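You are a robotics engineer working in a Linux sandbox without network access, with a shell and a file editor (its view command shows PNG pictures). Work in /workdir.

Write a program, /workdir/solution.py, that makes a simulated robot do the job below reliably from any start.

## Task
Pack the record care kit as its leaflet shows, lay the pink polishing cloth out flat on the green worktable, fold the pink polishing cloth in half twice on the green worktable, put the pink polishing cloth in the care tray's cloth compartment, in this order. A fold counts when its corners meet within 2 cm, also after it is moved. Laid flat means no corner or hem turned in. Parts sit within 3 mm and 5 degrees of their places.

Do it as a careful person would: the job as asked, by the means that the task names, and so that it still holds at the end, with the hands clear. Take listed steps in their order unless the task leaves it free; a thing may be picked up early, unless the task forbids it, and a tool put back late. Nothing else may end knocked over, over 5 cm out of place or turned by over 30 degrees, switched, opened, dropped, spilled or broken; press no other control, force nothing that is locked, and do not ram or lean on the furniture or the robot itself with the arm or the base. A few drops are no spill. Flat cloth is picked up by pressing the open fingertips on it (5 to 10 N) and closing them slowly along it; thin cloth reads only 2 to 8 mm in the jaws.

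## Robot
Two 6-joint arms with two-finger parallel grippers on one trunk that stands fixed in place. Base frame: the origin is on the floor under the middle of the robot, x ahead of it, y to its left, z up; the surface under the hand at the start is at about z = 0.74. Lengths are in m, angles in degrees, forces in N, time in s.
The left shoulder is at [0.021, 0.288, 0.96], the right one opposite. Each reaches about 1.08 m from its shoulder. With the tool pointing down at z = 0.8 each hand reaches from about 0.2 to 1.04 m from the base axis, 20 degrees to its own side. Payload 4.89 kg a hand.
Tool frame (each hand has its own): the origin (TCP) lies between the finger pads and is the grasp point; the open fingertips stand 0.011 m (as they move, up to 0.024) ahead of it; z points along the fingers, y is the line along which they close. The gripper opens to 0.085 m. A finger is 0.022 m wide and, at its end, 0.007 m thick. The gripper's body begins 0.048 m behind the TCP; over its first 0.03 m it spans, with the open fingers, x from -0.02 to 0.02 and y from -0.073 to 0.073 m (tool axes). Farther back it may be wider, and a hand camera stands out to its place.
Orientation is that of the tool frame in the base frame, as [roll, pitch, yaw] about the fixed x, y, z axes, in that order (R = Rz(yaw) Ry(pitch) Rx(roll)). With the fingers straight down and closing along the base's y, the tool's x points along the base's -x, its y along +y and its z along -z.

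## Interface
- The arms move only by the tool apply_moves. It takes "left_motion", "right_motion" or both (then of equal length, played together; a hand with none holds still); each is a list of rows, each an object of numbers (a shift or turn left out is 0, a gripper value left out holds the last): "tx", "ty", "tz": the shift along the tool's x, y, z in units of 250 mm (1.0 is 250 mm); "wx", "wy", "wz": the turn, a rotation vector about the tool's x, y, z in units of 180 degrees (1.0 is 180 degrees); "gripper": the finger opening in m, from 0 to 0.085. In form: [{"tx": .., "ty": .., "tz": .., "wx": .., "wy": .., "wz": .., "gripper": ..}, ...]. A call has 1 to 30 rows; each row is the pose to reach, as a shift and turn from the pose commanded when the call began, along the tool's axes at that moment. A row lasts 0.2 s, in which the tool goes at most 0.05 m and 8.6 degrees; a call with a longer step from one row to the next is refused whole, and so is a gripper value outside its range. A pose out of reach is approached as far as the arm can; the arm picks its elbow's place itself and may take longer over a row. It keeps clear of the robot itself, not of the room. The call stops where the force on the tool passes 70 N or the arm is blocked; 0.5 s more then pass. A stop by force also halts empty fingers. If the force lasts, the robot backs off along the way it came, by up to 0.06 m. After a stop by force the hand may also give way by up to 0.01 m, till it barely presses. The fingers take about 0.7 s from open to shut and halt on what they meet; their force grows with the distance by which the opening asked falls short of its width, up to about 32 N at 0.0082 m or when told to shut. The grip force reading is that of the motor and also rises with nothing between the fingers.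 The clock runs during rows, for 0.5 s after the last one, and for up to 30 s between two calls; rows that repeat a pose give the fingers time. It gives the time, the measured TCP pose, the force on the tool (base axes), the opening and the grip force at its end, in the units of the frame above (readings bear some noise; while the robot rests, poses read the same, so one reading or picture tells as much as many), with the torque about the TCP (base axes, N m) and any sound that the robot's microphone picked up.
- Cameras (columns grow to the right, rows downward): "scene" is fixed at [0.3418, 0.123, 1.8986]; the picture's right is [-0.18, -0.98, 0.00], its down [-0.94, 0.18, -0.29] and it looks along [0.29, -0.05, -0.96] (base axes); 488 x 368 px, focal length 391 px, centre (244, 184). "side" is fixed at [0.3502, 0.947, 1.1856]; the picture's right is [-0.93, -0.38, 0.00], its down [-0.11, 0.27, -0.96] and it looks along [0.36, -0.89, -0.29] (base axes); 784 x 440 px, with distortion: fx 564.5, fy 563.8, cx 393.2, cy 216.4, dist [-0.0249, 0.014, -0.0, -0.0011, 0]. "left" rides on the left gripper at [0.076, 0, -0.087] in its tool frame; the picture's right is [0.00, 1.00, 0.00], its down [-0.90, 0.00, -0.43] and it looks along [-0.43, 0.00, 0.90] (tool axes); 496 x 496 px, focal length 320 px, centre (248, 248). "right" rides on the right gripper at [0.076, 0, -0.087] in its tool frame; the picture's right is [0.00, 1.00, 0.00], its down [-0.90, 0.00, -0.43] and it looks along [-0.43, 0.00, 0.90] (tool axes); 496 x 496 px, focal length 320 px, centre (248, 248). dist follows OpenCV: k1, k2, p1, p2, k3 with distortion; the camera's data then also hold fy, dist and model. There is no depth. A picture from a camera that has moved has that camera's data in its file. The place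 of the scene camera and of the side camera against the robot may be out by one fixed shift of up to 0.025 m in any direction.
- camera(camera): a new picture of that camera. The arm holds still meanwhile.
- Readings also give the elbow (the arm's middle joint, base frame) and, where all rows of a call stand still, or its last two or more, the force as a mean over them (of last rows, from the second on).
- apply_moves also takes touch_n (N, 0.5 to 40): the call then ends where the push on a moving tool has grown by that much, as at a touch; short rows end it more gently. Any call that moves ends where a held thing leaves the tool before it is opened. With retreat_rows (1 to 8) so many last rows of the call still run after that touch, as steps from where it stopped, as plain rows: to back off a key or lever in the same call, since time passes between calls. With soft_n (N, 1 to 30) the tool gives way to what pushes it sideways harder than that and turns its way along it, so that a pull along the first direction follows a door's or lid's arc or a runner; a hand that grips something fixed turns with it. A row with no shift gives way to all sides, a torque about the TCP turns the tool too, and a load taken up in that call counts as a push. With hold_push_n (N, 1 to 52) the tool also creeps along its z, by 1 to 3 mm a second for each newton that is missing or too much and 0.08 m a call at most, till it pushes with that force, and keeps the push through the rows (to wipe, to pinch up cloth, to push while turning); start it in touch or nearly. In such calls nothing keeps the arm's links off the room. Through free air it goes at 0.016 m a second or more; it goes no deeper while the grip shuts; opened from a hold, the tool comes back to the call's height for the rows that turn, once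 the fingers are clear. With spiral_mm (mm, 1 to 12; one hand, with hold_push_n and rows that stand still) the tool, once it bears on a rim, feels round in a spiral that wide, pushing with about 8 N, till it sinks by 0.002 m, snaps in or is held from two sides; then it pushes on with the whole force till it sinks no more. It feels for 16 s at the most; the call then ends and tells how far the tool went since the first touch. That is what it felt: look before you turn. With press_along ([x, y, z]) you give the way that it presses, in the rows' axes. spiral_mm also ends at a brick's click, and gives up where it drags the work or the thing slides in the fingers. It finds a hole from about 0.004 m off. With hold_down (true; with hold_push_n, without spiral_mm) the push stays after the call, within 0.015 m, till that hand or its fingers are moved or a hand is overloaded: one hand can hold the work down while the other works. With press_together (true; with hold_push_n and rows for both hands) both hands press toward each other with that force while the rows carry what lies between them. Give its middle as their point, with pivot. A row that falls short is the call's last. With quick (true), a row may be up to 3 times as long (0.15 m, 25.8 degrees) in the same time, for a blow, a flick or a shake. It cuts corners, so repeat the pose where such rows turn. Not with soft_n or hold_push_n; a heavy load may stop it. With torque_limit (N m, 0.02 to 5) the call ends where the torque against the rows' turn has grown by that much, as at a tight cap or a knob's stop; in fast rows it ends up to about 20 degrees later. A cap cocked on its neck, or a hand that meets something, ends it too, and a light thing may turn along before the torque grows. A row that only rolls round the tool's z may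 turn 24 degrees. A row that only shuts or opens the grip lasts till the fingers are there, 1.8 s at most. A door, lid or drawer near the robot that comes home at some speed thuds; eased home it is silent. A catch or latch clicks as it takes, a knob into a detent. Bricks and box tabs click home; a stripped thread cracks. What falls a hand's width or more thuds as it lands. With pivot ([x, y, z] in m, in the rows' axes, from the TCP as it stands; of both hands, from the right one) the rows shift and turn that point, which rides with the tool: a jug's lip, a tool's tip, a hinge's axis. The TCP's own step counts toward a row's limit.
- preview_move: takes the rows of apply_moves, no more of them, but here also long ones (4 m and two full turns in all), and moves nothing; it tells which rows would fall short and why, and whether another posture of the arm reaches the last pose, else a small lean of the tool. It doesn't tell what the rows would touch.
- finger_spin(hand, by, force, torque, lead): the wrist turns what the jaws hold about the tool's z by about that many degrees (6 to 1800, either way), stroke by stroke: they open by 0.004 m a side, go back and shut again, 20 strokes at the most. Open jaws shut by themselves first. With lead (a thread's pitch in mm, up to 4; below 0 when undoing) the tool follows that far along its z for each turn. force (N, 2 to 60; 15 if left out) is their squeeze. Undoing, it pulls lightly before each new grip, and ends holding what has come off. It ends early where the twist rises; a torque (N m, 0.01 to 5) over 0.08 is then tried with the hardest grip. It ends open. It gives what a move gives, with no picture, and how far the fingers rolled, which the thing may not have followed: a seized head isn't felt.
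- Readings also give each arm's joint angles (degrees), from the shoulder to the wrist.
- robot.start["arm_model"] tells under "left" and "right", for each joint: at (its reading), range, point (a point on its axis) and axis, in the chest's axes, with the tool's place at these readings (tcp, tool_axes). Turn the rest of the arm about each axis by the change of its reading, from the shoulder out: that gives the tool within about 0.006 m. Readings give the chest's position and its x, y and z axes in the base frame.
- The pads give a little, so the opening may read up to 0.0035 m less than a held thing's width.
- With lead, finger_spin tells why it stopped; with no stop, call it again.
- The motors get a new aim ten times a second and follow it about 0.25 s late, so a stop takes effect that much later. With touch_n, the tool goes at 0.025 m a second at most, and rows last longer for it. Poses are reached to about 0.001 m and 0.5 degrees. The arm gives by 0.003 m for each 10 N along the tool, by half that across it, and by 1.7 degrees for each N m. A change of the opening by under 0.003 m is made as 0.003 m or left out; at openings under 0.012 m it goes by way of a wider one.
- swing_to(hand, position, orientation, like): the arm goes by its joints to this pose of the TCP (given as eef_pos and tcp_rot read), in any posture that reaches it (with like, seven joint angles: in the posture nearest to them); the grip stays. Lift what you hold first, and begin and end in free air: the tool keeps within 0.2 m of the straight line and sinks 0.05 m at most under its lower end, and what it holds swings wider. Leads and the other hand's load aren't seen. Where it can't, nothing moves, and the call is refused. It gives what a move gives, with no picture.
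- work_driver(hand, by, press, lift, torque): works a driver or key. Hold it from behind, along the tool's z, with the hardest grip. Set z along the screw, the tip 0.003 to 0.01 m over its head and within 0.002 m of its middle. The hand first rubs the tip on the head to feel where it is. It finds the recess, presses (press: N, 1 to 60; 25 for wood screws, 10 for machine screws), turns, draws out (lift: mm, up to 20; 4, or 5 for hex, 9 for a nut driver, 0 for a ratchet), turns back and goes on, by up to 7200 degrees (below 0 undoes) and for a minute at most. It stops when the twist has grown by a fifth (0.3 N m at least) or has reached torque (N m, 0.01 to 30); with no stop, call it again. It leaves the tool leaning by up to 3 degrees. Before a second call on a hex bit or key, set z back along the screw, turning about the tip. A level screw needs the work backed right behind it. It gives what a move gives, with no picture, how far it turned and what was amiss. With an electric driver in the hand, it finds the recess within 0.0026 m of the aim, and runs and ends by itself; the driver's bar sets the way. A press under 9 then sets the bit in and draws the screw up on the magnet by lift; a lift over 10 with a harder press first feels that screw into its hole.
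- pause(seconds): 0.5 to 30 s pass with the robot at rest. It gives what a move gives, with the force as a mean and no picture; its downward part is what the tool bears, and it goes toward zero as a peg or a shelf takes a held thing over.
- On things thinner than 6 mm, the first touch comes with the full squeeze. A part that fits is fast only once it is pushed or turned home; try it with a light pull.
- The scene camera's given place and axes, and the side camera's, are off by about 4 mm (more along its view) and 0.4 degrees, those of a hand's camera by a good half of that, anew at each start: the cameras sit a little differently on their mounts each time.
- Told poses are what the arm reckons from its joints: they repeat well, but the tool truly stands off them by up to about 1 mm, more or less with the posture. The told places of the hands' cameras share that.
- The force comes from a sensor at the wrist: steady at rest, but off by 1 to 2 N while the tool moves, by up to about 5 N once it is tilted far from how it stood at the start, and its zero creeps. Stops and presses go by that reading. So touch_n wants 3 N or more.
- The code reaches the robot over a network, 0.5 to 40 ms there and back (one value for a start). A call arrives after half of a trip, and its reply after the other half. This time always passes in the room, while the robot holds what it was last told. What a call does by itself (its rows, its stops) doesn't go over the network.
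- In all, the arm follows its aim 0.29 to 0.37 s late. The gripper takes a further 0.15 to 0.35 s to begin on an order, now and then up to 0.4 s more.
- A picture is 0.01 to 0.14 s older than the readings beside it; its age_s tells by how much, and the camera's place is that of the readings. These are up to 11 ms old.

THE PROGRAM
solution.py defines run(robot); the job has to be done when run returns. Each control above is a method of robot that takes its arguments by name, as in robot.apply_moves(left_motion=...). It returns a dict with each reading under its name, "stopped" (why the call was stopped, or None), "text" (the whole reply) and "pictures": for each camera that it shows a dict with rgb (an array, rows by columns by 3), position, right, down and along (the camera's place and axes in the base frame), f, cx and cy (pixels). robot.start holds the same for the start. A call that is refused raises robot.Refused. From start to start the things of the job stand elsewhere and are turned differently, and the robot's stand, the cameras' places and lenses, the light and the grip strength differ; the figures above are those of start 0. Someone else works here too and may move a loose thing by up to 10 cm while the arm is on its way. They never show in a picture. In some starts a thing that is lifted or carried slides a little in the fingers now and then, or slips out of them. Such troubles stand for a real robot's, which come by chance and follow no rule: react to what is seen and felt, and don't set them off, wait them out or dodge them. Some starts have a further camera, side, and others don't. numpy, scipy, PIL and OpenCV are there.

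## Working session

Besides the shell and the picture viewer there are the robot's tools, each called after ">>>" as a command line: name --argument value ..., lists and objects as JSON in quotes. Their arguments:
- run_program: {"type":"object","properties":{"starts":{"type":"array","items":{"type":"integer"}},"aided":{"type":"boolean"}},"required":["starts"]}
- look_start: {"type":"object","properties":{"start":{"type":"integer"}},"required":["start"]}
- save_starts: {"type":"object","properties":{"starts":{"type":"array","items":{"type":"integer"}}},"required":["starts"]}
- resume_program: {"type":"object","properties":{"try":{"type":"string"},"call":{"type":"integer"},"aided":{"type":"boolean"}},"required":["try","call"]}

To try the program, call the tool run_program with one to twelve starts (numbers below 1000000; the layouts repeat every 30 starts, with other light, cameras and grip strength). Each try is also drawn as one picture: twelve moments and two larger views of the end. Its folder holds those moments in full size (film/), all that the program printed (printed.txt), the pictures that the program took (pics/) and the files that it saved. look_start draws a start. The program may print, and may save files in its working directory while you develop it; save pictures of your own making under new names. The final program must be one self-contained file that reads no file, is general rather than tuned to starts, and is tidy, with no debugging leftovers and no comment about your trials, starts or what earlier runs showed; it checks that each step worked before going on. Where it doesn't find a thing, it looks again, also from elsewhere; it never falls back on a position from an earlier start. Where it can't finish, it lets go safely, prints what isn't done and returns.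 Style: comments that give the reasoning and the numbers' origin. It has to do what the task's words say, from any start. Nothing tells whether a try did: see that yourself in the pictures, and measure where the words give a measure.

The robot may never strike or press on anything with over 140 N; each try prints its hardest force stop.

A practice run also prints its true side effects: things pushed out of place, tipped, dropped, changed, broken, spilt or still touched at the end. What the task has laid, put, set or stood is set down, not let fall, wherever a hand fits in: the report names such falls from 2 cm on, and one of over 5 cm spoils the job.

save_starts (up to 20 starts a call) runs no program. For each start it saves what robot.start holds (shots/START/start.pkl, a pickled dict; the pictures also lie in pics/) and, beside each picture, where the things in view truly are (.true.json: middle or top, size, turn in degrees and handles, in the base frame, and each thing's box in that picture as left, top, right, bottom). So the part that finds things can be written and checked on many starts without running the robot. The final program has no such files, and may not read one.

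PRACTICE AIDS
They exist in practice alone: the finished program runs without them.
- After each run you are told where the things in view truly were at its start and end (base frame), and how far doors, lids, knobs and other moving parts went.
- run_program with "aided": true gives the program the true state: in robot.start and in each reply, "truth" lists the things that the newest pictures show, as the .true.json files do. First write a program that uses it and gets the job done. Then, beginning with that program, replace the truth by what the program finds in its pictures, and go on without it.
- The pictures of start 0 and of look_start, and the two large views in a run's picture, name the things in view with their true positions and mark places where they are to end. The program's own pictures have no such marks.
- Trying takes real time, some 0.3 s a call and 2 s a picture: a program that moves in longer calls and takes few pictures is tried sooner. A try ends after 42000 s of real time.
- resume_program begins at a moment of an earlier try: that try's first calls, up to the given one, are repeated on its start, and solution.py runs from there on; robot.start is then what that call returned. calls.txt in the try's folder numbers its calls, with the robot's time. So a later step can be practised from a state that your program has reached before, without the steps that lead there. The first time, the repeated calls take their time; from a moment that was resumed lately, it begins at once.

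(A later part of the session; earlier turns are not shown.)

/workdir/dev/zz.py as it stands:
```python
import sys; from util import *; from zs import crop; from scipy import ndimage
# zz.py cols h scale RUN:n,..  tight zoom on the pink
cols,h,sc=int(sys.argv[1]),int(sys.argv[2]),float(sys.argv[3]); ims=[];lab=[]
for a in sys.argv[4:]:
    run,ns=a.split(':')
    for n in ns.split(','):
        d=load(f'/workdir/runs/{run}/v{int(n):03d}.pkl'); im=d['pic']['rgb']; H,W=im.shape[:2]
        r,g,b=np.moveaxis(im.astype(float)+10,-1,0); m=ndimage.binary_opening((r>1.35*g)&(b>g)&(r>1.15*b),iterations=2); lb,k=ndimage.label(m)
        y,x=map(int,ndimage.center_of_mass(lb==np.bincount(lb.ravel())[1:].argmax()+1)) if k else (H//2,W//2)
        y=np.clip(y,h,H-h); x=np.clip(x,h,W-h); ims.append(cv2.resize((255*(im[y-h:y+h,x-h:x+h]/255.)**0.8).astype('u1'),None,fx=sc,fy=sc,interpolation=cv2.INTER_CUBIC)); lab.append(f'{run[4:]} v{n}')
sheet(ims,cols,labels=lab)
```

```bash
cd /workdir/dev && python zz.py 4 110 1.7 055_start313:33,35,36,38,39,41 055_start121:35,36,38,39,41 055_start313:37
```

```text
(no output)
```

View /tmp/m.png

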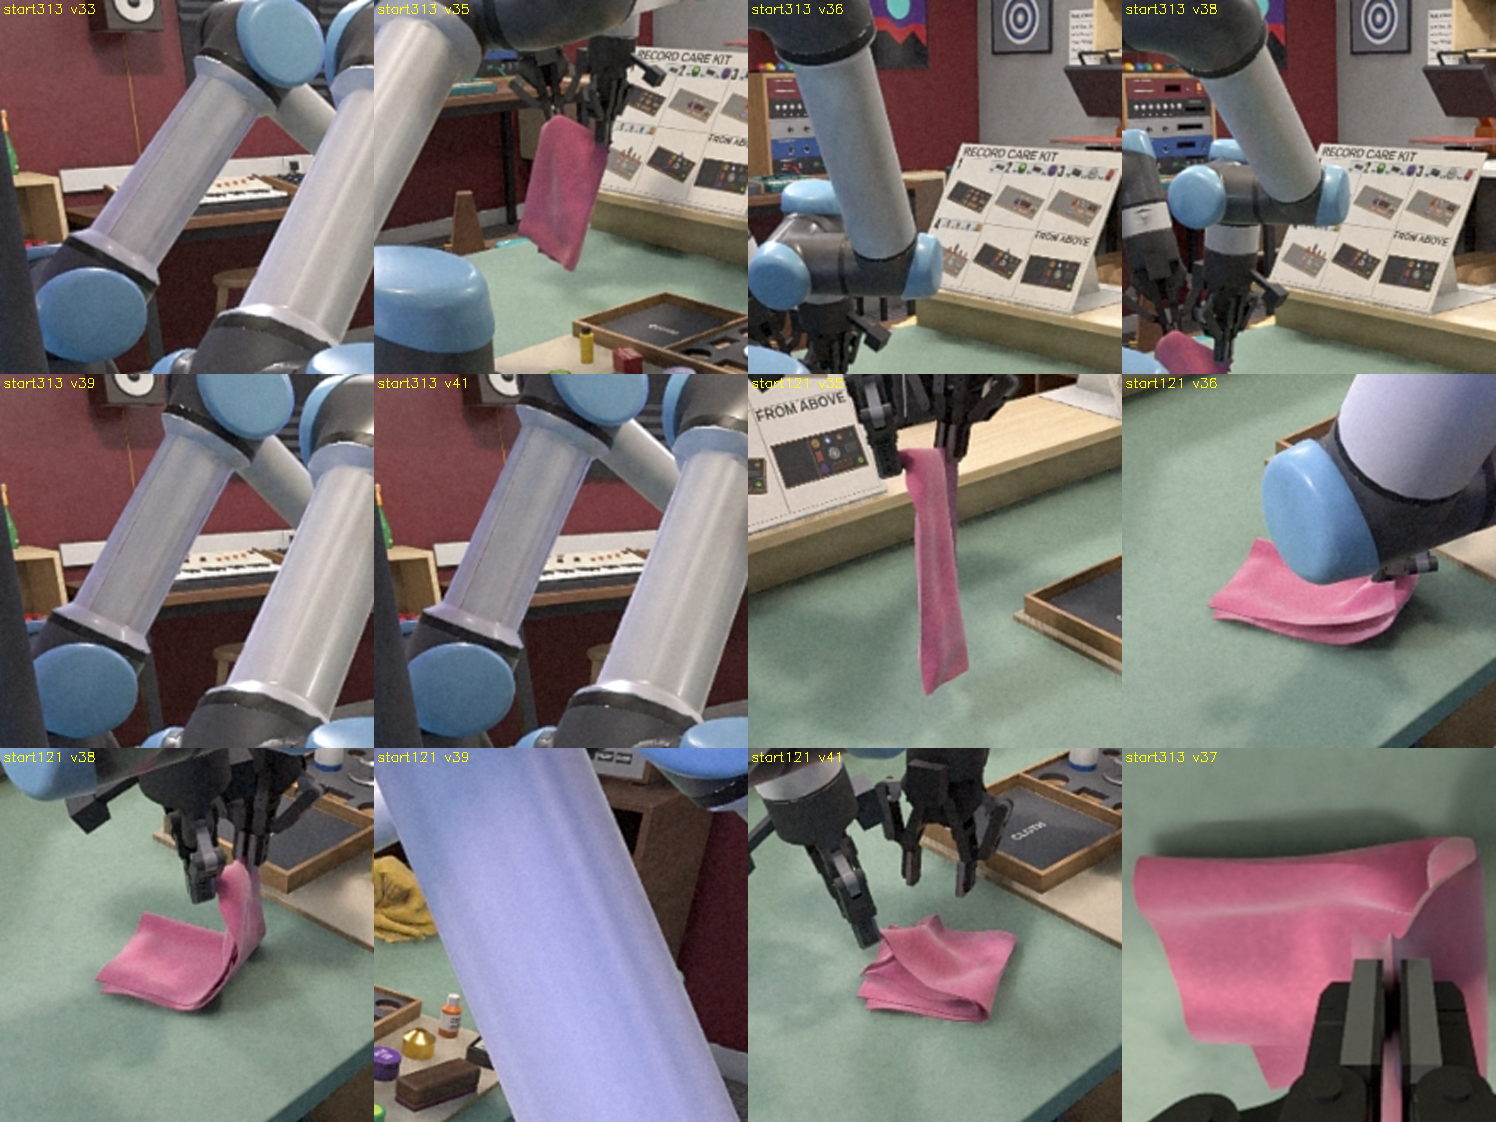

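```bash
cd /workdir && grep TRIAL runs/033_start18/log.txt | cut -c1-150; for d in runs/036_* runs/037_*; do if grep -q "^> fold_twice" $d/log.txt; then echo "## $d"; grep -vE "^ \[" $d/log.txt | awk '/^> fold_twice/{if(!p) print prev; p=1} /^CLOTH see/{prev=$0} p' | grep -E "CLOTH (see|letgo)|PINCH|fold_twice|> stow|> lay_flat" | sed -E 's/array//g; s/ open [0-9.]+//; s/CLOTH //' | cut -c1-120 | awk '/stow|lay_flat/{exit} {print}' | head -16; fi; done
```

```text
TRIAL 0 {} 0.0023 0.0023 [0.809 0.741 0.744 0.741]
TRIAL 1 {} 0.0032 0.0029 [0.741 0.741 0.825 0.842]
TRIAL 2 {'roll': 6} 0.004 0.0029 [0.811 0.741 0.75  0.745]
TRIAL 3 {'roll': 6} 0.0032 0.0032 [0.743 0.741 0.807 0.825]
TRIAL 4 {'g': 0.046, 'roll': 6, 'roll2': 14} 0.0029 0.0029 [0.811 0.741 0.748 0.742]
TRIAL 5 {'g': 0.046, 'roll': 6, 'roll2': 14} 0.0036 0.0029 [0.742 0.741 0.827 0.847]
```

```bash
cd /workdir && for d in runs/040_* runs/046_* runs/049_* runs/053_*; do if grep -q "^> fold_twice" $d/log.txt; then grep -vE "^ \[" $d/log.txt | awk -v n=${d#runs/} '/^CLOTH see/{prev=$0; if(p){print "   ->", $0; p=0}} /^> fold_twice/{print n, prev; p=1} p && /PINCH|hanging/{print "   ", $0}' | sed -E 's/ open [0-9.]+//; s/CLOTH //; s/see //' | cut -c1-125; fi; done | head -150
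```

```text
040_start11 440,177,8 686,243,3 687,243,1 437,176,3 top 8 d 255 2 259 6 x 256 258
      PINCH l 566,197 g46 lean16 -> 2.3; r 594,97 g47 lean0 -> 3.6;
    hanging 579,208,28 624,217,23 603,183,1 577,168,1 top 150 d 46 46 30 48 x 44 71
   -> 550,197,1 561,198,3 593,173,10 565,154,1 top 31 d 11 41 35 46 x 50 44
040_start14 690,295,2 689,291,1 446,225,2 445,226,3 top 13 d 4 252 2 255 x 254 253
      PINCH l 572,247 g46 lean16 -> 2.5; r 595,146 g46 lean0 -> 2.5;
    hanging 605,258,22 663,137,1 599,197,5 589,253,29 top 152 d 136 88 62 18 x 64 140
   -> 560,257,1 628,125,1 570,189,1 558,241,2 top 44 d 148 86 53 16 x 69 135
040_start9 440,174,3 688,243,4 689,243,2 440,174,1 top 9 d 257 2 258 2 x 258 257
      PINCH l 567,200 g46 lean16 -> 4.8; r 593,98 g47 lean0 -> 4.4;
    hanging 595,208,23 617,218,25 612,214,17 595,204,19 top 150 d 24 10 20 6 x 19 27
   -> 551,201,2 560,204,9 564,204,5 563,200,1 top 16 d 12 6 6 12 x 14 9
046_start1 688,293,10 687,293,2 439,226,1 442,225,3 top 13 d 8 257 4 255 x 258 254
      PINCH l 566,258 g46 lean0 -> 2.4; r 594,148 g46 lean5 -> 4.0;
    hanging 678,285,25 663,248,1 657,246,1 658,270,23 top 150 d 47 6 33 25 x 50 32
   -> 602,259,21 639,236,2 637,236,1 587,261,12 top 29 d 48 2 57 18 x 46 59
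046_start15 690,259,9 687,255,7 439,189,1 442,193,2 top 12 d 5 257 5 257 x 261 253
      PINCH l 567,223 g46 lean0 -> 2.7; r 595,113 g46 lean5 -> 3.1;
    hanging 673,249,23 671,216,1 654,213,1 656,237,23 top 151 d 40 17 33 21 x 46 34
   -> 603,232,7 638,202,6 636,202,5 599,226,6 top 27 d 46 2 44 7 x 45 46
046_start18 688,291,15 686,292,1 441,226,3 443,227,5 top 15 d 14 254 3 253 x 256 252
      PINCH l 564,259 g46 lean0 -> 3.6; r 593,148 g46 lean5 -> 3.2;
    hanging 684,284,28 664,282,23 654,276,20 650,281,32 top 151 d 21 12 14 34 x 32 17
   -> 601,263,27 603,267,9 602,266,8 578,261,13 top 27 d 19 2 25 27 x 19 26
046_start21 689,344,3 687,342,1 440,274,2 440,277,4 top 11 d 3 256 4 258 x 259 255
      PINCH l 566,307 g46 lean0 -> 2.7; r 595,197 g46 lean5 -> 3.1;
    hanging 671,335,23 679,307,1 655,312,3 637,328,23 top 150 d 36 25 31 35 x 34 52
   -> 595,322,1 630,300,5 625,300,1 597,315,1 top 27 d 42 6 32 7 x 37 36
046_start24 689,239,5 688,237,4 441,171,1 442,169,3 top 12 d 2 256 3 257 x 257 255
      PINCH l 565,204 g46 lean0 -> 4.6; r 594,94 g46 lean5 -> 3.0;
    hanging 676,233,26 677,226,21 656,223,21 656,219,26 top 151 d 9 21 6 24 x 23 23
   -> 602,212,13 604,211,12 602,210,8 584,208,9 top 19 d 2 5 18 19 x 5 20
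046_start27 689,295,8 686,292,1 438,224,3 441,227,4 top 12 d 8 257 4 257 x 261 253
      PINCH l 566,259 g46 lean0 -> 3.6; r 594,148 g46 lean5 -> 3.1;
    hanging 678,289,25 665,281,19 649,278,20 639,277,29 top 151 d 16 16 13 41 x 31 28
   -> 602,270,10 606,269,3 599,268,1 580,270,1 top 23 d 8 7 19 24 x 10 26
046_start28 440,276,3 443,278,3 691,344,6 689,341,4 top 13 d 4 257 4 257 x 260 254
      PINCH l 567,307 g46 lean0 -> 2.9; r 595,198 g46 lean5 -> 3.1;
    hanging 641,333,26 641,334,30 682,346,31 682,339,27 top 151 d 4 43 8 41 x 43 41
   -> 591,323,1 580,324,3 596,324,10 603,320,8 top 23 d 11 17 8 14 x 10 24
046_start3 690,340,10 687,336,6 439,269,3 441,272,3 top 12 d 6 257 4 258 x 261 254
      PINCH l 566,303 g47 lean0 -> 2.9; r 595,193 g46 lean5 -> 2.9;
    hanging 681,335,26 669,325,22 645,323,22 635,322,31 top 152 d 16 24 13 48 x 38 35
   -> 600,315,13 604,313,10 588,318,1 569,319,1 top 30 d 5 19 19 33 x 17 37
046_start5 441,278,3 690,341,3 690,343,1 441,276,2 top 10 d 257 3 258 2 x 257 257
      PINCH l 565,309 g47 lean0 -> 4.9; r 594,198 g46 lean5 -> 3.2;
    hanging 646,331,24 669,338,28 664,337,22 648,330,22 top 152 d 24 8 17 3 x 19 23
   -> 594,317,1 604,313,6 605,317,2 601,315,1 top 15 d 12 6 5 7 x 11 6
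046_start7 692,395,2 686,392,1 439,324,3 442,329,4 top 12 d 7 256 6 259 x 263 252
      PINCH l 567,358 g47 lean0 -> 2.8; r 595,247 g46 lean5 -> 2.8;
    hanging 659,376,22 660,341,1 648,340,1 647,375,22 top 151 d 41 12 41 12 x 43 42
   -> 604,366,2 640,333,3 638,333,1 600,362,1 top 29 d 49 3 48 6 x 47 49
046_start9 686,244,2 687,241,1 439,175,2 438,176,3 top 12 d 3 257 2 257 x 256 257
      PINCH l 562,210 g46 lean0 -> 4.4; r 592,100 g46 lean5 -> 3.6;
    hanging 667,232,23 668,230,21 644,222,20 642,230,28 top 152 d 3 25 11 26 x 25 27
   -> 602,218,6 603,217,4 602,216,2 590,218,1 top 16 d 2 2 12 13 x 4 13
049_start30 688,293,17 685,285,12 439,226,1 444,227,9 top 17 d 10 253 9 253 x 258 248
      PINCH l 568,261 g46 lean0 -> 2.5; r 596,150 g46 lean5 -> 3.5;
    hanging 746,303,30 737,249,1 716,262,1 703,288,28 top 151 d 62 25 40 46 x 58 58
   -> 603,267,11 634,225,15 630,243,7 578,270,1 top 29 d 52 20 59 27 x 36 73
049_start32 480,277,4 729,343,6 729,343,4 483,276,2 top 11 d 258 2 255 4 x 258 255
      PINCH l 606,307 g47 lean0 -> 6.0; r 636,196 g46 lean5 -> 3.2;
    hanging 760,347,20 778,351,26 780,347,20 767,342,18 top 150 d 19 7 14 9 x 20 16
   -> 637,319,1 643,319,8 647,318,9 644,315,1 top 14 d 9 4 9 8 x 13 8
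049_start34 690,393,2 687,390,1 442,327,2 441,328,3 top 14 d 4 253 2 257 x 257 254
      PINCH l 568,359 g46 lean1 -> 3.6; r 595,249 g46 lean5 -> 3.1;
    hanging 739,402,27 742,397,23 726,393,21 717,398,25 top 152 d 7 17 11 22 x 17 25
   -> 603,369,4 605,366,3 602,366,1 592,368,1 top 18 d 4 4 10 11 x 4 13
049_start36 438,222,2 685,284,4 688,288,1 440,221,1 top 6 d 255 6 257 2 x 259 253
      PINCH l 566,253 g46 lean1 -> 4.1; r 596,143 g46 lean5 -> 4.1;
    hanging 715,295,21 738,299,30 733,299,21 717,295,21 top 149 d 25 10 16 2 x 18 23
   -> 595,264,1 599,260,8 603,265,5 599,262,2 top 14 d 9 7 6 5 x 9 6
049_start40 687,238,1 443,175,10 441,175,12 688,239,19 top 20 d 252 3 255 18 x 254 253
      PINCH l 568,207 g46 lean0 -> 4.4; r 596,98 g46 lean5 -> 3.2;
    hanging 743,247,24 724,238,21 720,239,20 758,254,34 top 148 d 21 4 43 19 x 25 40
   -> 606,212,4 605,211,2 596,212,1 602,215,21 top 22 d 2 9 21 18 x 10 20
049_start46 734,295,1 485,225,5 485,226,10 732,291,3 top 10 d 259 5 256 5 x 259 256
      PINCH l 611,258 g46 lean1 -> 2.3; r 640,147 g46 lean5 -> 6.0;
    hanging 758,265,1 750,251,1 754,299,23 780,298,31 top 148 d 16 53 27 50 x 41 63
   -> 680,246,1 669,219,1 642,269,1 643,265,3 top 26 d 29 57 5 42 x 44 53
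049_start50 478,216,1 490,219,7 729,281,7 726,284,2 top 17 d 14 247 7 257 x 259 245
      PINCH l 605,248 g46 lean1 -> 2.8; r 633,139 g46 lean5 -> 3.2;
    hanging 776,285,9 767,287,33 789,301,41 768,291,37 top 151 d 26 27 24 30 x 38 6
   -> 661,250,6 633,253,1 635,261,8 629,264,2 top 21 d 29 11 9 35 x 28 12
053_start63 688,343,15 677,319,10 439,273,4 440,278,5 top 15 d 27 242 5 257 x 259 241
      PINCH l 566,309 g46 lean0 -> 3.6; r 594,197 g46 lean5 -> 2.8;
    hanging 753,353,28 749,329,32 721,339,17 717,345,23 top 149 d 25 33 9 37 x 37 37
   -> 604,319,11 597,296,8 605,316,1 595,319,1 top 18 d 24 23 10 13 x 10 24
053_start65 690,344,8 684,340,1 441,274,3 441,278,5 top 10 d 10 252 4 258 x 259 251
      PINCH l 567,308 g46 lean0 -> 2.6; r 594,196 g46 lean5 -> 2.6;
      PINCH l 567,308 g55 lean0 -> 3.6;
    hanging 746,353,28 739,345,26 717,336,20 704,353,43 top 153 d 11 25 31 45 x 35 40
   -> 606,319,9 606,315,2 604,317,1 574,327,1 top 33 d 8 3 32 34 x 8 34
053_start68 691,293,5 686,291,1 443,228,1 442,230,5 top 12 d 7 251 5 257 x 256 252
      PINCH l 569,260 g46 lean0 -> 2.4; r 595,147 g46 lean5 -> 3.3;
      PINCH l 568,260 g54 lean0 -> 2.7;
      PINCH l 568,260 g41 lean0 -> 2.4;
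      PINCH l 569,261 g46 lean0 -> 2.4;
    hanging 754,320,54 753,240,1 715,225,1 729,301,43 top 161 d 96 41 88 33 x 116 78
   -> 587,272,2 650,211,13 650,218,2 561,279,1 top 33 d 88 13 108 27 x 83 113
053_start73 690,245,4 679,239,2 436,174,1 442,178,2 top 12 d 13 252 7 257 x 264 245
      PINCH l 565,209 g46 lean0 -> 2.4; r 594,99 g46 lean5 -> 3.2;
      PINCH l 564,209 g54 lean0 -> 3.6;
    hanging 741,275,49 735,252,30 726,253,20 699,255,43 top 159 d 30 13 36 47 x 39 38
   -> 580,230,5 598,215,6 601,219,1 568,224,2 top 31 d 23 7 33 14 x 24 32
053_start87 442,226,12 685,293,3 687,293,1 439,226,1 top 12 d 252 3 257 11 x 254 255
      PINCH l 565,257 g46 lean0 -> 2.8; r 594,149 g46 lean5 -> 3.6;
      PINCH l 564,258 g54 lean0 -> 1.7;
      PINCH l 564,257 g40 lean0 -> 2.0;
      PINCH l 564,258 g46 lean0 -> 0.3;
   -> 468,237,12 660,293,3 678,287,1 464,237,1 top 29 d 200 19 220 12 x 216 204
```

```bash
cd /workdir; ls; ls src dev runs | head -150; wc -l src/*
```

```text
__pycache__
dev
log.txt
pics
runs
shots
solution.py
src
src_v034
src_v035
src_v037
src_v040
src_v046
src_v049
src_v054
start0
t1.py
t2.py
dev:
base0.py
base1.py
build.sh
c0.py
c1.py
c2.py
c3.py
cf.py
cg.py
ch.py
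cl.sh
colstat.py
coltab.py
cq.py
crop.py
cs.py
cx.py
de.py
e1.py
e2.py
e3.py
e4.py
e5.py
e6.py
e7.py
e8.py
f1.py
f2.py
f3.py
f4.py
fl.sh
flat.py
fp.py
g1.py
g10.py
g11.py
g2.py
g3.py
g4.py
g5.py
g6.py
g7.py
g8.py
g9.py
gs.py
h1.py
h2.py
h3.py
hang.py
ins.py
left.py
lg.sh
lib.py
log.txt
m1.py
md.py
mkstate.py
mock.py
mock2.py
mock3.py
mont.py
mounts.pkl
ov.py
ov.sh
ov2.py
p1.py
p2.py
prof.py
r0.py
r1.py
r2.py
res.sh
rs.sh
s1.py
sh.py
shim.py
state.py
state2.py
trace.py
tray_fit.py
util.py
v1.py
x1.py
x10.py
x11.py
x12.py
x2.py
x3.py
x4.py
x5.py
x6.py
x7.py
x8.py
x9.py
zh.py
zs.py
zz.py

runs:
003_start8
004_start0
005_start0
006_start0
006_start11
006_start18
007_start11
007_start18
008_start18
009_start18
010_start18
011_start18
013_start0
013_start12
013_start13
013_start27
013_start8
014_start0
014_start12
014_start13
014_start8
016_start1
016_start12
016_start13
016_start16
016_start21
016_start23
016_start28
016_start8
017_start23
018_start18
019_start18
020_start18
021_start18
022_start18
023_start18
024_start18
025_start18
026_start18
027_start18
028_start18
029_start18
030_start18
031_start18
032_start18
033_start18
034_start0
034_start10
034_start12
034_start14
    94 src/00_head.py
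   151 src/10_arms.py
    55 src/18_colour.py
   157 src/20_view.py
    36 src/25_kit.py
   124 src/30_shape.py
    30 src/32_parts.py
    32 src/40_fit.py
    94 src/42_tray.py
   185 src/44_search.py
   163 src/50_bench.py
   358 src/55_pack.py
   137 src/60_outline.py
   259 src/62_hands.py
   228 src/64_flatten.py
   228 src/66_fold.py
    34 src/90_run.py
  2365 total
```

```bash
cd /workdir; cat src/62_hands.py; cat src/66_fold.py
```

```text
# ------------------------------------------------------------------------------------------------
# Handling cloth
# ------------------------------------------------------------------------------------------------

AHEAD, LEFT = np.eye(2)
SIDES = {"left": LEFT, "right": -LEFT}
ASIDE = {"left": tool([0.42, 0.62, 1.02]), "right": tool([0.45, -0.30, 1.02])}
LIGHT_PRESS = 7.0                   # the middle of what the job's notes give for a pinch
GIVE = 0.00038                      # per newton: the arm's 0.3 mm, and a little for pads and cloth
FULL_STRETCH = 0.98                 # beyond this the elbow is so straight that moves fall short

# A way to take the cloth: the tool's pose with its fingertips on the ground, and the opening it starts from.
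Pinch = collections.namedtuple("Pinch", "frame opening")


def level(vector, z=0.0):
    return np.array([*vector[:2], z])


def tip_of(frame):
    return apply(frame, [0, 0, fingertip(0.0)])


def with_tip(point, yaw=0.0, lean=(0.0, 0.0)):
    """Like tool(), but with the shut fingertips at the point."""
    frame = tool(np.zeros(3), yaw, lean)
    return shifted(frame, point - tip_of(frame))


def pinch_at(point, yaw, opening, lean, ground):
    rotation = tool(np.zeros(3), yaw, lean)[:3, :3]
    rise = abs(rotation[2, :2]) @ [0.011, opening / 2 + 0.007]
    return Pinch(pose(level(point, ground + rise) - rotation[:, 2] * fingertip(opening), rotation), opening)


def trailing(length, drag, low=0.006):
    """Marks for laying down a cloth that hangs that far, and dragging it on by that much.

    A cloth dragged over the ground sags so that it spans about 1 - height^2 of its length. On that
    parabola it stays taut: its lower edge trails instead of being tucked under, and it doesn't arch.
    """
    return [(low + (length - low) * height, (length + drag - 0.012) * (1 - height ** 2))
            for height in np.linspace(1, 0, 11)] + [(low, length + drag)]


class ClothHands:
    """Looks at the cloth, takes it, lays it and lets it go."""

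    def __init__(self, bench):
        self.bench, self.arms = bench, bench.arms
        self.plan = Plan((0.15, -0.30), (1.15, 0.80), 0.005)
        self.bare = None            # the cells of the plan where nothing but the cloth lies on the table
        self.far_x = None           # where the shelf begins
        self.spot = None            # the middle of the place where the cloth is laid out
        self.place = None           # where it was last seen or laid

    def rise(self):
        # An arm that is folded up close to the trunk only comes free forward.
        for ahead in (0.0, 0.06):
            low = {hand: at_height(shifted(frame, level(ahead * AHEAD)), SAFE_Z)
                   for hand, frame in self.arms.aim.items() if frame[2, 3] < SAFE_Z - 0.005}
            if low:
                self.arms.move(**low)

    def aside(self, hand):
        """Out of the other hand's way and view. If that one bars the way, it goes first."""
        for mover in (hand, OTHER[hand], hand):
            if dist(self.arms.aim[hand][:3, 3], ASIDE[hand][:3, 3]) > 0.05:
                self.arms.travel(**{mover: ASIDE[mover]})

    def view_of(self, point, height, stances=(("right", 0), ("right", -115), ("left", 0), ("left", 90))):
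        """A view from above by the first hand and yaw that reach; the right camera is the calibrated one."""
        for hand, yaw in stances:
            frame = overlook(point, height, yaw)
            if self.arms.stretch(hand, frame) < FULL_STRETCH:
                break
        self.rise()
        self.aside(OTHER[hand])
        self.arms.travel(grip={hand: WIDE_OPEN}, **{hand: frame})
        return self.bench.look(hand)

    def survey(self):
        """Map the bare table left of the tray, and choose a spot with room that both hands reach."""
        bare = np.zeros(self.plan.shape, bool)
        for point in ((0.55, 0.10), (0.70, 0.25), (0.66, 0.46)):
            view = self.view_of(point, 0.46, [("left", 90)])
            image, seen = self.plan.straighten(view, np.maximum(view.odds("table"), pink_in(view)), TABLE_Z)
            bare |= seen & (image > 0.5)
            cloth = Outline.find(view)
            self.place = cloth.middle if cloth else self.place
        self.bare = ndimage.binary_opening(ndimage.binary_fill_holes(ndimage.binary_closing(bare, iterations=2)),
                                           iterations=3)
        if not self.bare.any():
            raise GiveUp("no bare table was found for the cloth")
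        # The shelf overhangs the table's far edge by 50 mm.
        self.far_x = self.plan.points[self.bare][:, 0].max() - 0.06
        free = self.bare & (self.plan.points[..., 0] < self.far_x - 0.03)
        for part, frame in self.bench.places().items():
            # A hand's camera sticks out by 0.1 m, low enough to meet a bottle.
            free &= dist(self.plan.points, part.middle(frame)[:2]) > part.radius + 0.07 * (part.height > 0.05)
        room = ndimage.distance_transform_cdt(np.pad(free, 1))[1:-1, 1:-1] * self.plan.cell
        # 50 mm all round the flat cloth is enough. Of such places the one toward the right arm is taken.
        merit = 10 * np.minimum(room, CLOTH_SIDE / 2 + 0.05) - dist(self.plan.points, [0.58, 0.0])
        self.spot = self.plan.place(np.unravel_index(merit.argmax(), merit.shape))

    def see(self, heights=(0.40, 0.44, 0.48), z=TABLE_Z + 0.002):
        """The cloth's whole outline. If it isn't where it was, the table is searched."""
        aims = [self.spot + shift for shift in ([0, 0], [0.15, 0.2], [-0.1, 0.2], [0, -0.3], [0, -0.6])]
        for aim in aims if self.place is None else [self.place] + aims:
            for height in heights:
                aim = np.array([np.clip(aim[0], 0.42, min(self.far_x - 0.12, 0.86)), aim[1]])
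                cloth = Outline.find(self.view_of(aim, height), z)
                if cloth is None:
                    break
                aim = self.place = cloth.middle
                if cloth.real.all():
                    break
            if cloth is not None:
                return cloth
        raise GiveUp("the cloth was not found")

    def ground_at(self, point):
        """The height of what lies under the cloth there."""
        if outside(TRAY_SIZE, apply(inverse(self.bench.tray), level(point))) < 0:
            return POCKET_FLOOR
        return TABLE_Z if self.plan.read(self.bare, point) > 0.5 else BOARD_Z

    def is_clear(self, hand, frame, opening):
        """Whether the arm reaches this pose, and the hand there is clear of all but the table and the cloth."""
        points = apply(frame, hand_points(opening)) + 0.005 * UP
        low = points[points[:, 2] < BOARD_Z, :2]
        return (self.arms.stretch(hand, frame) < FULL_STRETCH and dist(frame[:2, 3], self.arms.axis[hand]) > 0.29
                and all(self.plan.read(self.bare, point) > 0.5 for point in low[::5])
                and points[:, 0].max() < self.far_x and self.bench.clearance(points) > 0.003)

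    def pinches(self, hand, yaw, ways, roll=(0.0, 0.0), ground=TABLE_Z):
        """A pinch for each (point, opening), leaning along the pads if reach or room ask for it; or None."""
        for lean in (0, 8, -8, 16, -16, 24, -24):
            pinches = [pinch_at(point, yaw, opening, roll + lean * toward(yaw), ground) for point, opening in ways]
            if all(self.is_clear(hand, *pinch) for pinch in pinches):
                return pinches
        return None

    def reaching(self, hand, point, yaw, lean=(0.0, 0.0)):
        """The pose with the fingertips at the point, leaning toward the arm's shoulder as far as its reach needs."""
        for angle in range(0, 42, 2):
            frame = with_tip(point, yaw, lean + angle * unit(self.arms.axis[hand] - point[:2]))
            if self.arms.stretch(hand, frame) < FULL_STRETCH - 0.01:
                break
        return frame

    def yaws_for(self, hand, point, yaw, goal, turn):
        """Those of the jaws' two like yaws from which the wrist can go on to the goal, turning that much."""
        slack, slack_later = self.arms.slack_yaw(hand, point), self.arms.slack_yaw(hand, goal)
        options = slack + wrap(yaw + np.array([0, 180]) - slack)
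        return [option for option in options
                if max(abs(option - slack), abs(option + turn - slack_later)) < WRIST_RANGE - 10]

    def tip(self, hand):
        return tip_of(self.arms.aim[hand])

    def yaw(self, hand):
        return self.arms.split(hand, self.arms.aim[hand])[1]

    def lean(self, hand):
        return -left_of(np.degrees(self.arms.split(hand, self.arms.aim[hand])[0][:2]))

    def holds(self, *hands):
        """Empty jaws shut to 0.4 mm or less; cloth keeps them 0.7 mm apart or more."""
        return all(0.0006 < self.arms.gap(hand) < 0.012 for hand in hands)

    def approach(self, **pinches):
        """Bring the hands over these pinches; a hand that has none makes way."""
        self.rise()
        if len(pinches) == 1:
            self.aside(OTHER[next(iter(pinches))])
        else:
            # A hand that is over the cloth makes way first, so that the two come in from their own sides.
            self.arms.travel(**{hand: shifted(pinches[hand].frame, level(0.08 * SIDES[hand], 0.16)) for hand in HANDS})
        return self.arms.travel(grip={hand: pinch.opening for hand, pinch in pinches.items()},
                                **{hand: shifted(pinch.frame, 0.10 * UP) for hand, pinch in pinches.items()})

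    def set_down(self, **pinches):
        """Lower the open fingertips till they all but touch."""
        def above(hand, height):
            return shifted(pinches[hand].frame, height * UP)

        return (self.arms.move(grip={hand: pinch.opening for hand, pinch in pinches.items()}, settle=2,
                               **{hand: above(hand, 0.03) for hand in pinches})
                and self.arms.play({hand: [above(hand, height) for height in (0.015, 0.006, 0.003, 0.003)]
                                    for hand in pinches}))

    def lift(self, hands, height):
        return self.arms.move(settle=1, **{hand: shifted(self.arms.pose(hand), height * UP) for hand in hands})

    def press(self, hands, force):
        """Bear down steadily, by aiming as much lower as the arm gives. hold_push_n hunts at such forces."""
        for _ in range(3):
            missing = {hand: force - self.arms.force(hand)[2] for hand in hands}
            if max(map(abs, missing.values())) > 2.0:
                self.arms.play({hand: [shifted(self.arms.aim[hand], -GIVE * missing[hand] * UP)] * 3
                                for hand in hands}, sprung=True)

    def close(self, hands):
        """Press with the open fingertips, and close them in steps."""
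        # Cloth that slides from under a finger ends the call, so it is taken up again where it stopped.
        for _ in range(3):
            steps = {hand: [None] * 3 + [gap * (gap > 0.012) for gap in np.linspace(self.arms.gap(hand), 0, 6)[1:]]
                     for hand in hands}
            self.arms.play({hand: [self.arms.aim[hand]] * 8 for hand in hands}, steps, hold_push_n=LIGHT_PRESS)
            if not self.arms.reply["stopped"]:
                break
        # Friction on the table may stall the fingers; they finish as the hand comes off it.
        self.lift(hands, 0.010)

    def grasp(self, **choices):
        """Each hand tries its list of pinches till it has cloth; tell whether all then have."""
        for pinches in zip(*choices.values()):
            empty = {hand: pinch for hand, pinch in zip(choices, pinches) if not self.holds(hand)}
            if self.set_down(**empty):
                self.close(empty)
            if self.holds(*choices):
                return True
        return False

    def take(self, **choices):
        return (all(choices.values()) and self.approach(**{hand: pinches[0] for hand, pinches in choices.items()})
                and self.grasp(**choices))

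    def drape(self, hands, way, marks, lean=0.0, ground=TABLE_Z, **pace):
        """Lower what hangs from the hands while they move that way, so that it lies out behind them.

        The marks give the fingertips' height over the ground and the way they have gone by then.
        A hand that is lower than the other stays that much lower.
        """
        tracks, top = {}, max(self.tip(hand)[2] for hand in hands)
        for hand in hands:
            start, yaw = self.tip(hand) + (ground - top) * UP, self.yaw(hand)
            splay = left_of(way) * (self.lean(hand) @ left_of(way))
            tracks[hand] = [self.reaching(hand, start + level(way * run, height), yaw, splay + lean * way)
                            for height, run in marks]
        return self.arms.move(**{"step": 0.035, **pace}, **tracks) and self.holds(*hands)

    def unpinch(self, hands, opening):
        """Open the fingers while they press, which draws the pinched pleat flat again."""
        openings = [None] * 3 + list(np.linspace(0.016, opening, 4))
        self.arms.play({hand: [backed_off(self.arms.aim[hand], fingertip(gap or 0.0) - fingertip(0.0)) for gap in openings]
                        for hand in hands}, {hand: openings for hand in hands}, hold_push_n=4.0)

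    def let_go(self, *hands):
        """Open close over the ground, and draw the fingers out along their length."""
        for _ in range(4):
            heights = {hand: self.tip(hand)[2] - self.ground_at(self.tip(hand)[:2]) for hand in hands if self.holds(hand)}
            high = {hand: shifted(self.arms.aim[hand], (0.015 - height) * UP) for hand, height in heights.items() if height > 0.028}
            if high:
                self.arms.move(step=0.025, **high)
        self.arms.set_grip(**{hand: max(self.arms.gap(hand), 0.022) for hand in hands})
        self.arms.move(step=0.025, **{hand: backed_off(self.arms.aim[hand], 0.05) for hand in hands})

# ------------------------------------------------------------------------------------------------
# Folding and stowing the cloth
# ------------------------------------------------------------------------------------------------

FOLD_OPENINGS = (0.046, 0.054, 0.040)   # narrower jaws raise no pleat, much wider ones a flat-topped one
STRIP_HEADING = 15                      # nearer to straight ahead, the two wrists would meet
HALF_HANG = 0.113                       # how far half the cloth hangs below the fingertips, less the pleat
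LEAD = 30                               # the hands' lean into the way they go as they lay a fold down
LOOSE_PINCHES = [(0.015, 0.064), (0.021, 0.076)]
FOLD_PINCH = (0.030, 0.009)             # how far from the strip's end and from its fold the right hand takes it
TRAIL = [(0.205, 0.080), (0.160, 0.155), (0.120, 0.200), (0.095, 0.225), (0.075, 0.245)]
PACE = dict(step=0.13, turn=20.0, settle=1, options={"quick": True})
END_PINCHES = ((0.021, 0.076), (0.026, 0.085))
STOW_REACH = 0.070                      # the held corners end this far along the compartment's diagonal
FOLD_TRIES = 5


def lies_folded(cloth, length):
    """Whether the outline is that of a neat fold, half the cloth's side wide and that long.

    A fold's bulge and the blur add some 5 mm to each span; layers that miss each other add their offset.
    """
    excess = cloth.spans() - [CLOTH_SIDE / 2, length]
    return (excess.min() > -0.015 and excess.max() < 0.018 and cloth.sides().min() > CLOTH_SIDE / 2 - 0.018
            and cloth.area > 0.9 * length * CLOTH_SIDE / 2)


class Folder(Flattener):
    """Folds the flat cloth twice and lays it into the tray."""

    def lay_doubled(self, heading, new_heading, way, end, drag):
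        """Lift the cloth by the two ends of the fold to be, turn it, and lay it down with that fold at `end`.

        Its halves hang alike, so their corners meet without being aimed at. They flare by some 25 mm, which
        the lean and the drag take out of the half that comes to lie underneath.
        """
        tips = np.array([self.tip(hand)[:2] for hand in HANDS])
        middle, start, tracks = tips.mean(0), end - (HALF_HANG + drag) * way, {}
        for hand, side in SIDES.items():
            tracks[hand] = []
            for share in np.linspace(0, 1, 6):
                turn = share * (new_heading - heading)
                point = middle + share * (start - middle) + side[1] * dist(*tips) / 2 * toward(heading + turn)
                tracks[hand].append(self.reaching(hand, level(point, TABLE_Z + HALF_HANG + 0.022),
                                                  self.yaw(hand) + turn, self.lean(hand) + share * LEAD * way))
        self.place = end - 0.06 * way
        if self.arms.move(step=0.03, settle=2, **tracks):
            self.drape(HANDS, way, trailing(HALF_HANG, drag), LEAD)

    def fold_once(self, cloth):
        """Double the cloth from the middles of its side hems, into a strip that points at the robot."""
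        outs = {hand: cloth.axis(side) for hand, side in SIDES.items()}
        heading, way = bearing(outs["left"]), toward(STRIP_HEADING - 90)
        points = {hand: cloth.edge(out) - 0.010 * out for hand, out in outs.items()}
        if self.take(**{hand: self.pinches(hand, heading, [(points[hand], opening) for opening in FOLD_OPENINGS])
                        for hand in HANDS}):
            self.lay_doubled(heading, STRIP_HEADING, way, self.spot + 0.085 * way - 0.02 * left_of(way), drag=0.075)
        self.let_go(*HANDS)

    def end_in_view(self, along, beyond):
        """The two corners of the strip's end as the right hand sees them, or None if they don't look like that."""
        cloth = Outline.find(self.bench.look("right"), TABLE_Z + 0.003)
        points = cloth.points[cloth.real & (cloth.points @ along > beyond @ along)] if cloth else []
        if len(points) < 50:
            return None
        return {hand: points[(points @ (along + side[1] * left_of(along))).argmax()] for hand, side in SIDES.items()}

    def take_end(self, cloth, along):
        """Take the strip's far end: the left hand astride its two loose corners, the right one on its fold.

        A pinch from above is sure only of the layer that it touches, but one astride a corner gathers all.
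        """
        across = left_of(along)
        out = unit(along + across)
        ways = [(cloth.tip(out) - depth * out, opening) for depth, opening in LOOSE_PINCHES]
        if not self.take(left=self.pinches("left", bearing(-out), ways)):
            return False
        self.arms.move(left=with_tip(level(self.tip("left"), TABLE_Z + 0.006), self.yaw("left"), 20 * out))

        def on_fold(end):
            point = end - FOLD_PINCH[0] * along + FOLD_PINCH[1] * across
            return self.pinches("right", bearing(across), [(point, opening) for opening in FOLD_OPENINGS], -5 * across)

        # The left hand's pinch has drawn the end toward itself, so the right one looks again from above its place.
        end = cloth.tip(along - across)
        pinches = on_fold(end)
        if not pinches or not self.arms.travel(grip={"right": pinches[0].opening},
                                               right=shifted(pinches[0].frame, -0.02 * level(across) + 0.10 * UP)):
            return False
        seen = self.end_in_view(along, end - 0.06 * along)
        if seen and dist(seen["right"], end) < 0.03:
            pinches = on_fold(seen["right"]) or pinches
        return self.grasp(right=pinches)

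    def trail_strip(self, along):
        """Hang the strip from the hands and draw it toward the robot, till its lower half lies on the table."""
        across = left_of(along)
        apart, start = (self.tip("left") - self.tip("right"))[:2] @ across, self.spot + 0.135 * along - 0.04 * across
        # The right hand's pleat has used up more of the strip's length.
        hung = {hand: [shifted(self.arms.aim[hand], 0.10 * UP),
                       self.reaching(hand, level(start + side[1] * apart / 2 * across, TABLE_Z + z), self.yaw(hand),
                                     side[1] * splay * across)]
                for (hand, side), z, splay in zip(SIDES.items(), (0.260, 0.245), (14, 8))}
        self.place = start - 0.12 * along
        return (self.arms.move(step=0.035, settle=3, **hung) and self.drape(HANDS, -along, TRAIL, 15, **PACE)
                and self.drape(HANDS, along, [(0.095, 0.03), (0.105, 0.065)], settle=1))

    def lay_over(self, along):
        """Look where the strip's lower end lies, and put the held end down on it."""
        middle = np.mean([self.tip(hand)[:2] for hand in HANDS], 0)
        ends = self.end_in_view(along, middle + 0.06 * along)
        if not ends or abs(dist(*ends.values()) - CLOTH_SIDE / 2) > 0.03:
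            ends = {hand: middle + CLOTH_SIDE / 2 * (along + side[1] / 2 * left_of(along)) for hand, side in SIDES.items()}
        across = unit(ends["left"] - ends["right"])
        turn, along = wrap(bearing(across) - bearing(along) - 90), -left_of(across)
        out = unit(along + across)
        goals = {"left": ends["left"] - (LOOSE_PINCHES[0][0] + 0.006) * out,
                 "right": ends["right"] - (FOLD_PINCH[0] + 0.012) * along + FOLD_PINCH[1] * across}
        # Keep their distance: the cloth between them is taut.
        apart = (self.tip("left") - self.tip("right"))[:2] @ across
        goals["right"] += across * max((goals["left"] - goals["right"]) @ across - apart - 0.004, 0)
        leans = {"left": 17 * out, "right": -7 * across}
        tracks = {}
        for hand in HANDS:
            start, goal = self.tip(hand), level(goals[hand], TABLE_Z + 0.009)
            tracks[hand] = [self.reaching(hand, start + (goal - start) * [share, share, share ** 1.4],
                                          self.yaw(hand) + share * turn, leans[hand]) for share in np.linspace(0.2, 1, 5)]
        self.place = np.mean(list(ends.values()), 0) - CLOTH_SIDE / 4 * along
        if self.arms.move(step=0.03, settle=1, **tracks) and self.holds(*HANDS):
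            self.unpinch(HANDS, 0.046)
            self.let_go(*HANDS)
            self.press_flat("left", level(ends["left"] - 0.017 * out, TABLE_Z), leans["left"])

    def fold_twice(self, cloth):
        """Fold the strip's near half under its far half, so that the held end is never turned over."""
        along = cloth.axis(AHEAD)
        if self.take_end(cloth, along) and self.trail_strip(along):
            self.lay_over(along)
        self.let_go(*HANDS)

    def plan_stowing(self, tip, out):
        """A hand, its pinches, its yaw and its turn, and the way along which it lays the cloth into the tray."""
        ways = sorted(toward(bearing(self.bench.tray[:2, 0]) + 45 + 90 * np.arange(4)).T, key=lambda way: -way @ out)
        for hand, way in itertools.product(("right", "left"), ways):
            turn, end = wrap(bearing(way) - bearing(out)), self.bay + STOW_REACH * way
            for yaw in self.yaws_for(hand, tip, bearing(-out), end, turn):
                pinches = self.pinches(hand, yaw, [(tip - depth * out, opening) for depth, opening in END_PINCHES])
                if pinches and self.is_clear(hand, with_tip(level(end, POCKET_FLOOR + 0.008), yaw + turn), 0.045):
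                    return hand, pinches, yaw, turn, way
        return None

    @property
    def bay(self):
        return apply(self.bench.tray, [CLOTH_BAY[0], 0, 0])[:2]

    def stow(self, cloth):
        """Take the folded cloth astride its four loose corners, which can't part then, and lay it into the tray."""
        out = unit(cloth.axis(AHEAD) + cloth.axis(LEFT))
        tip = cloth.tip(out)
        plan = self.plan_stowing(tip, out)
        if plan is None:
            return
        hand, pinches, yaw, turn, way = plan
        if self.take(**{hand: pinches}):
            # The corners rise on an arc about the far corner, so that the layers don't slide on one another.
            path = [self.reaching(hand, level(tip - back * out, TABLE_Z + z), yaw)
                    for back, z in ((0.03, 0.06), (0.08, 0.14), (0.10, 0.23), (0.10, 0.29))]
            start = self.bay + (STOW_REACH - 0.19) * way
            # Hanging 0.165 m below the fingertips, the cloth has to pass the tall bottle.
            path += [self.reaching(hand, level(start, z), yaw + turn) for z in (TABLE_Z + 0.29, POCKET_FLOOR + 0.19)]
            if (self.arms.move(step=0.03, settle=2, **{hand: path})
                    and self.drape([hand], way, trailing(0.165, 0.025, low=0.008), ground=POCKET_FLOOR)):
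                self.unpinch([hand], 0.045)
                self.let_go(hand)
                self.press_flat(hand, level(self.bay + (STOW_REACH - 0.015) * way, POCKET_FLOOR))
                self.place = self.bay
                return
        self.let_go(hand)

    def press_flat(self, hand, point, lean=None):
        """Press down the pleat that the pinch has left standing; it holds the corners apart."""
        if lean is not None:
            self.arms.move(right=shifted(self.arms.aim["right"], [0, -0.06, 0.06]))
        over = with_tip(point + 0.009 * UP, self.yaw(hand))
        if (self.arms.move(grip={hand: 0.0}, settle=4, **{hand: shifted(over, 0.055 * UP)})
                and self.arms.move(step=0.015, settle=1, **{hand: over})):
            self.arms.play({hand: [self.arms.aim[hand]] * 8}, hold_push_n=LIGHT_PRESS)
        self.lift([hand], 0.05)

    def fold(self, cloth):
        """Fold the flat cloth twice; returns its outline, or None if a fold isn't neat."""
        for step, length, z in ((self.fold_once, CLOTH_SIDE, 0.002), (self.fold_twice, CLOTH_SIDE / 2, 0.004)):
            before = cloth.area
            for _ in range(3):
                step(cloth)
                cloth = self.see((0.34, 0.42, 0.48), TABLE_Z + z)
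                if cloth.area < 0.95 * before:      # else the hands missed it, and it lies as it did
                    break
            if not lies_folded(cloth, length):
                return None
        return cloth

    def put_away(self, cloth):
        """Stow the folded cloth, and tell whether it then lies in its compartment, still folded."""
        for _ in range(3):
            self.bench.track_tray([self.view_of(self.bench.tray[:2, 3], 0.36)])
            self.stow(cloth)
            cloth = self.see((0.30, 0.40), POCKET_FLOOR + 0.004)
            if self.ground_at(cloth.middle) > TABLE_Z:
                break
            cloth = Outline.find(cloth.view, TABLE_Z + 0.004)
            if not lies_folded(cloth, CLOTH_SIDE / 2):
                return False
        self.bench.track_tray([self.view_of(self.bench.tray[:2, 3], 0.36)])
        points = apply(inverse(self.bench.tray), np.insert(cloth.points, 2, 0, axis=1)) - [CLOTH_BAY[0], 0, 0]
        # Laying it down leaves a wave or two in it, so its outline is less even than on the table.
        return outside(CLOTH_BAY[1], points).max() < 0.002 and abs(cloth.spans() - CLOTH_SIDE / 2).max() < 0.027

    def finish(self):
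        """Lay flat, fold and stow; whatever goes amiss on the way, the cloth is laid flat again."""
        self.survey()
        for _ in range(FOLD_TRIES):
            cloth = self.fold(self.lay_flat())
            if cloth and self.put_away(cloth):
                return
        raise GiveUp("the cloth does not lie neatly folded in its compartment")
```

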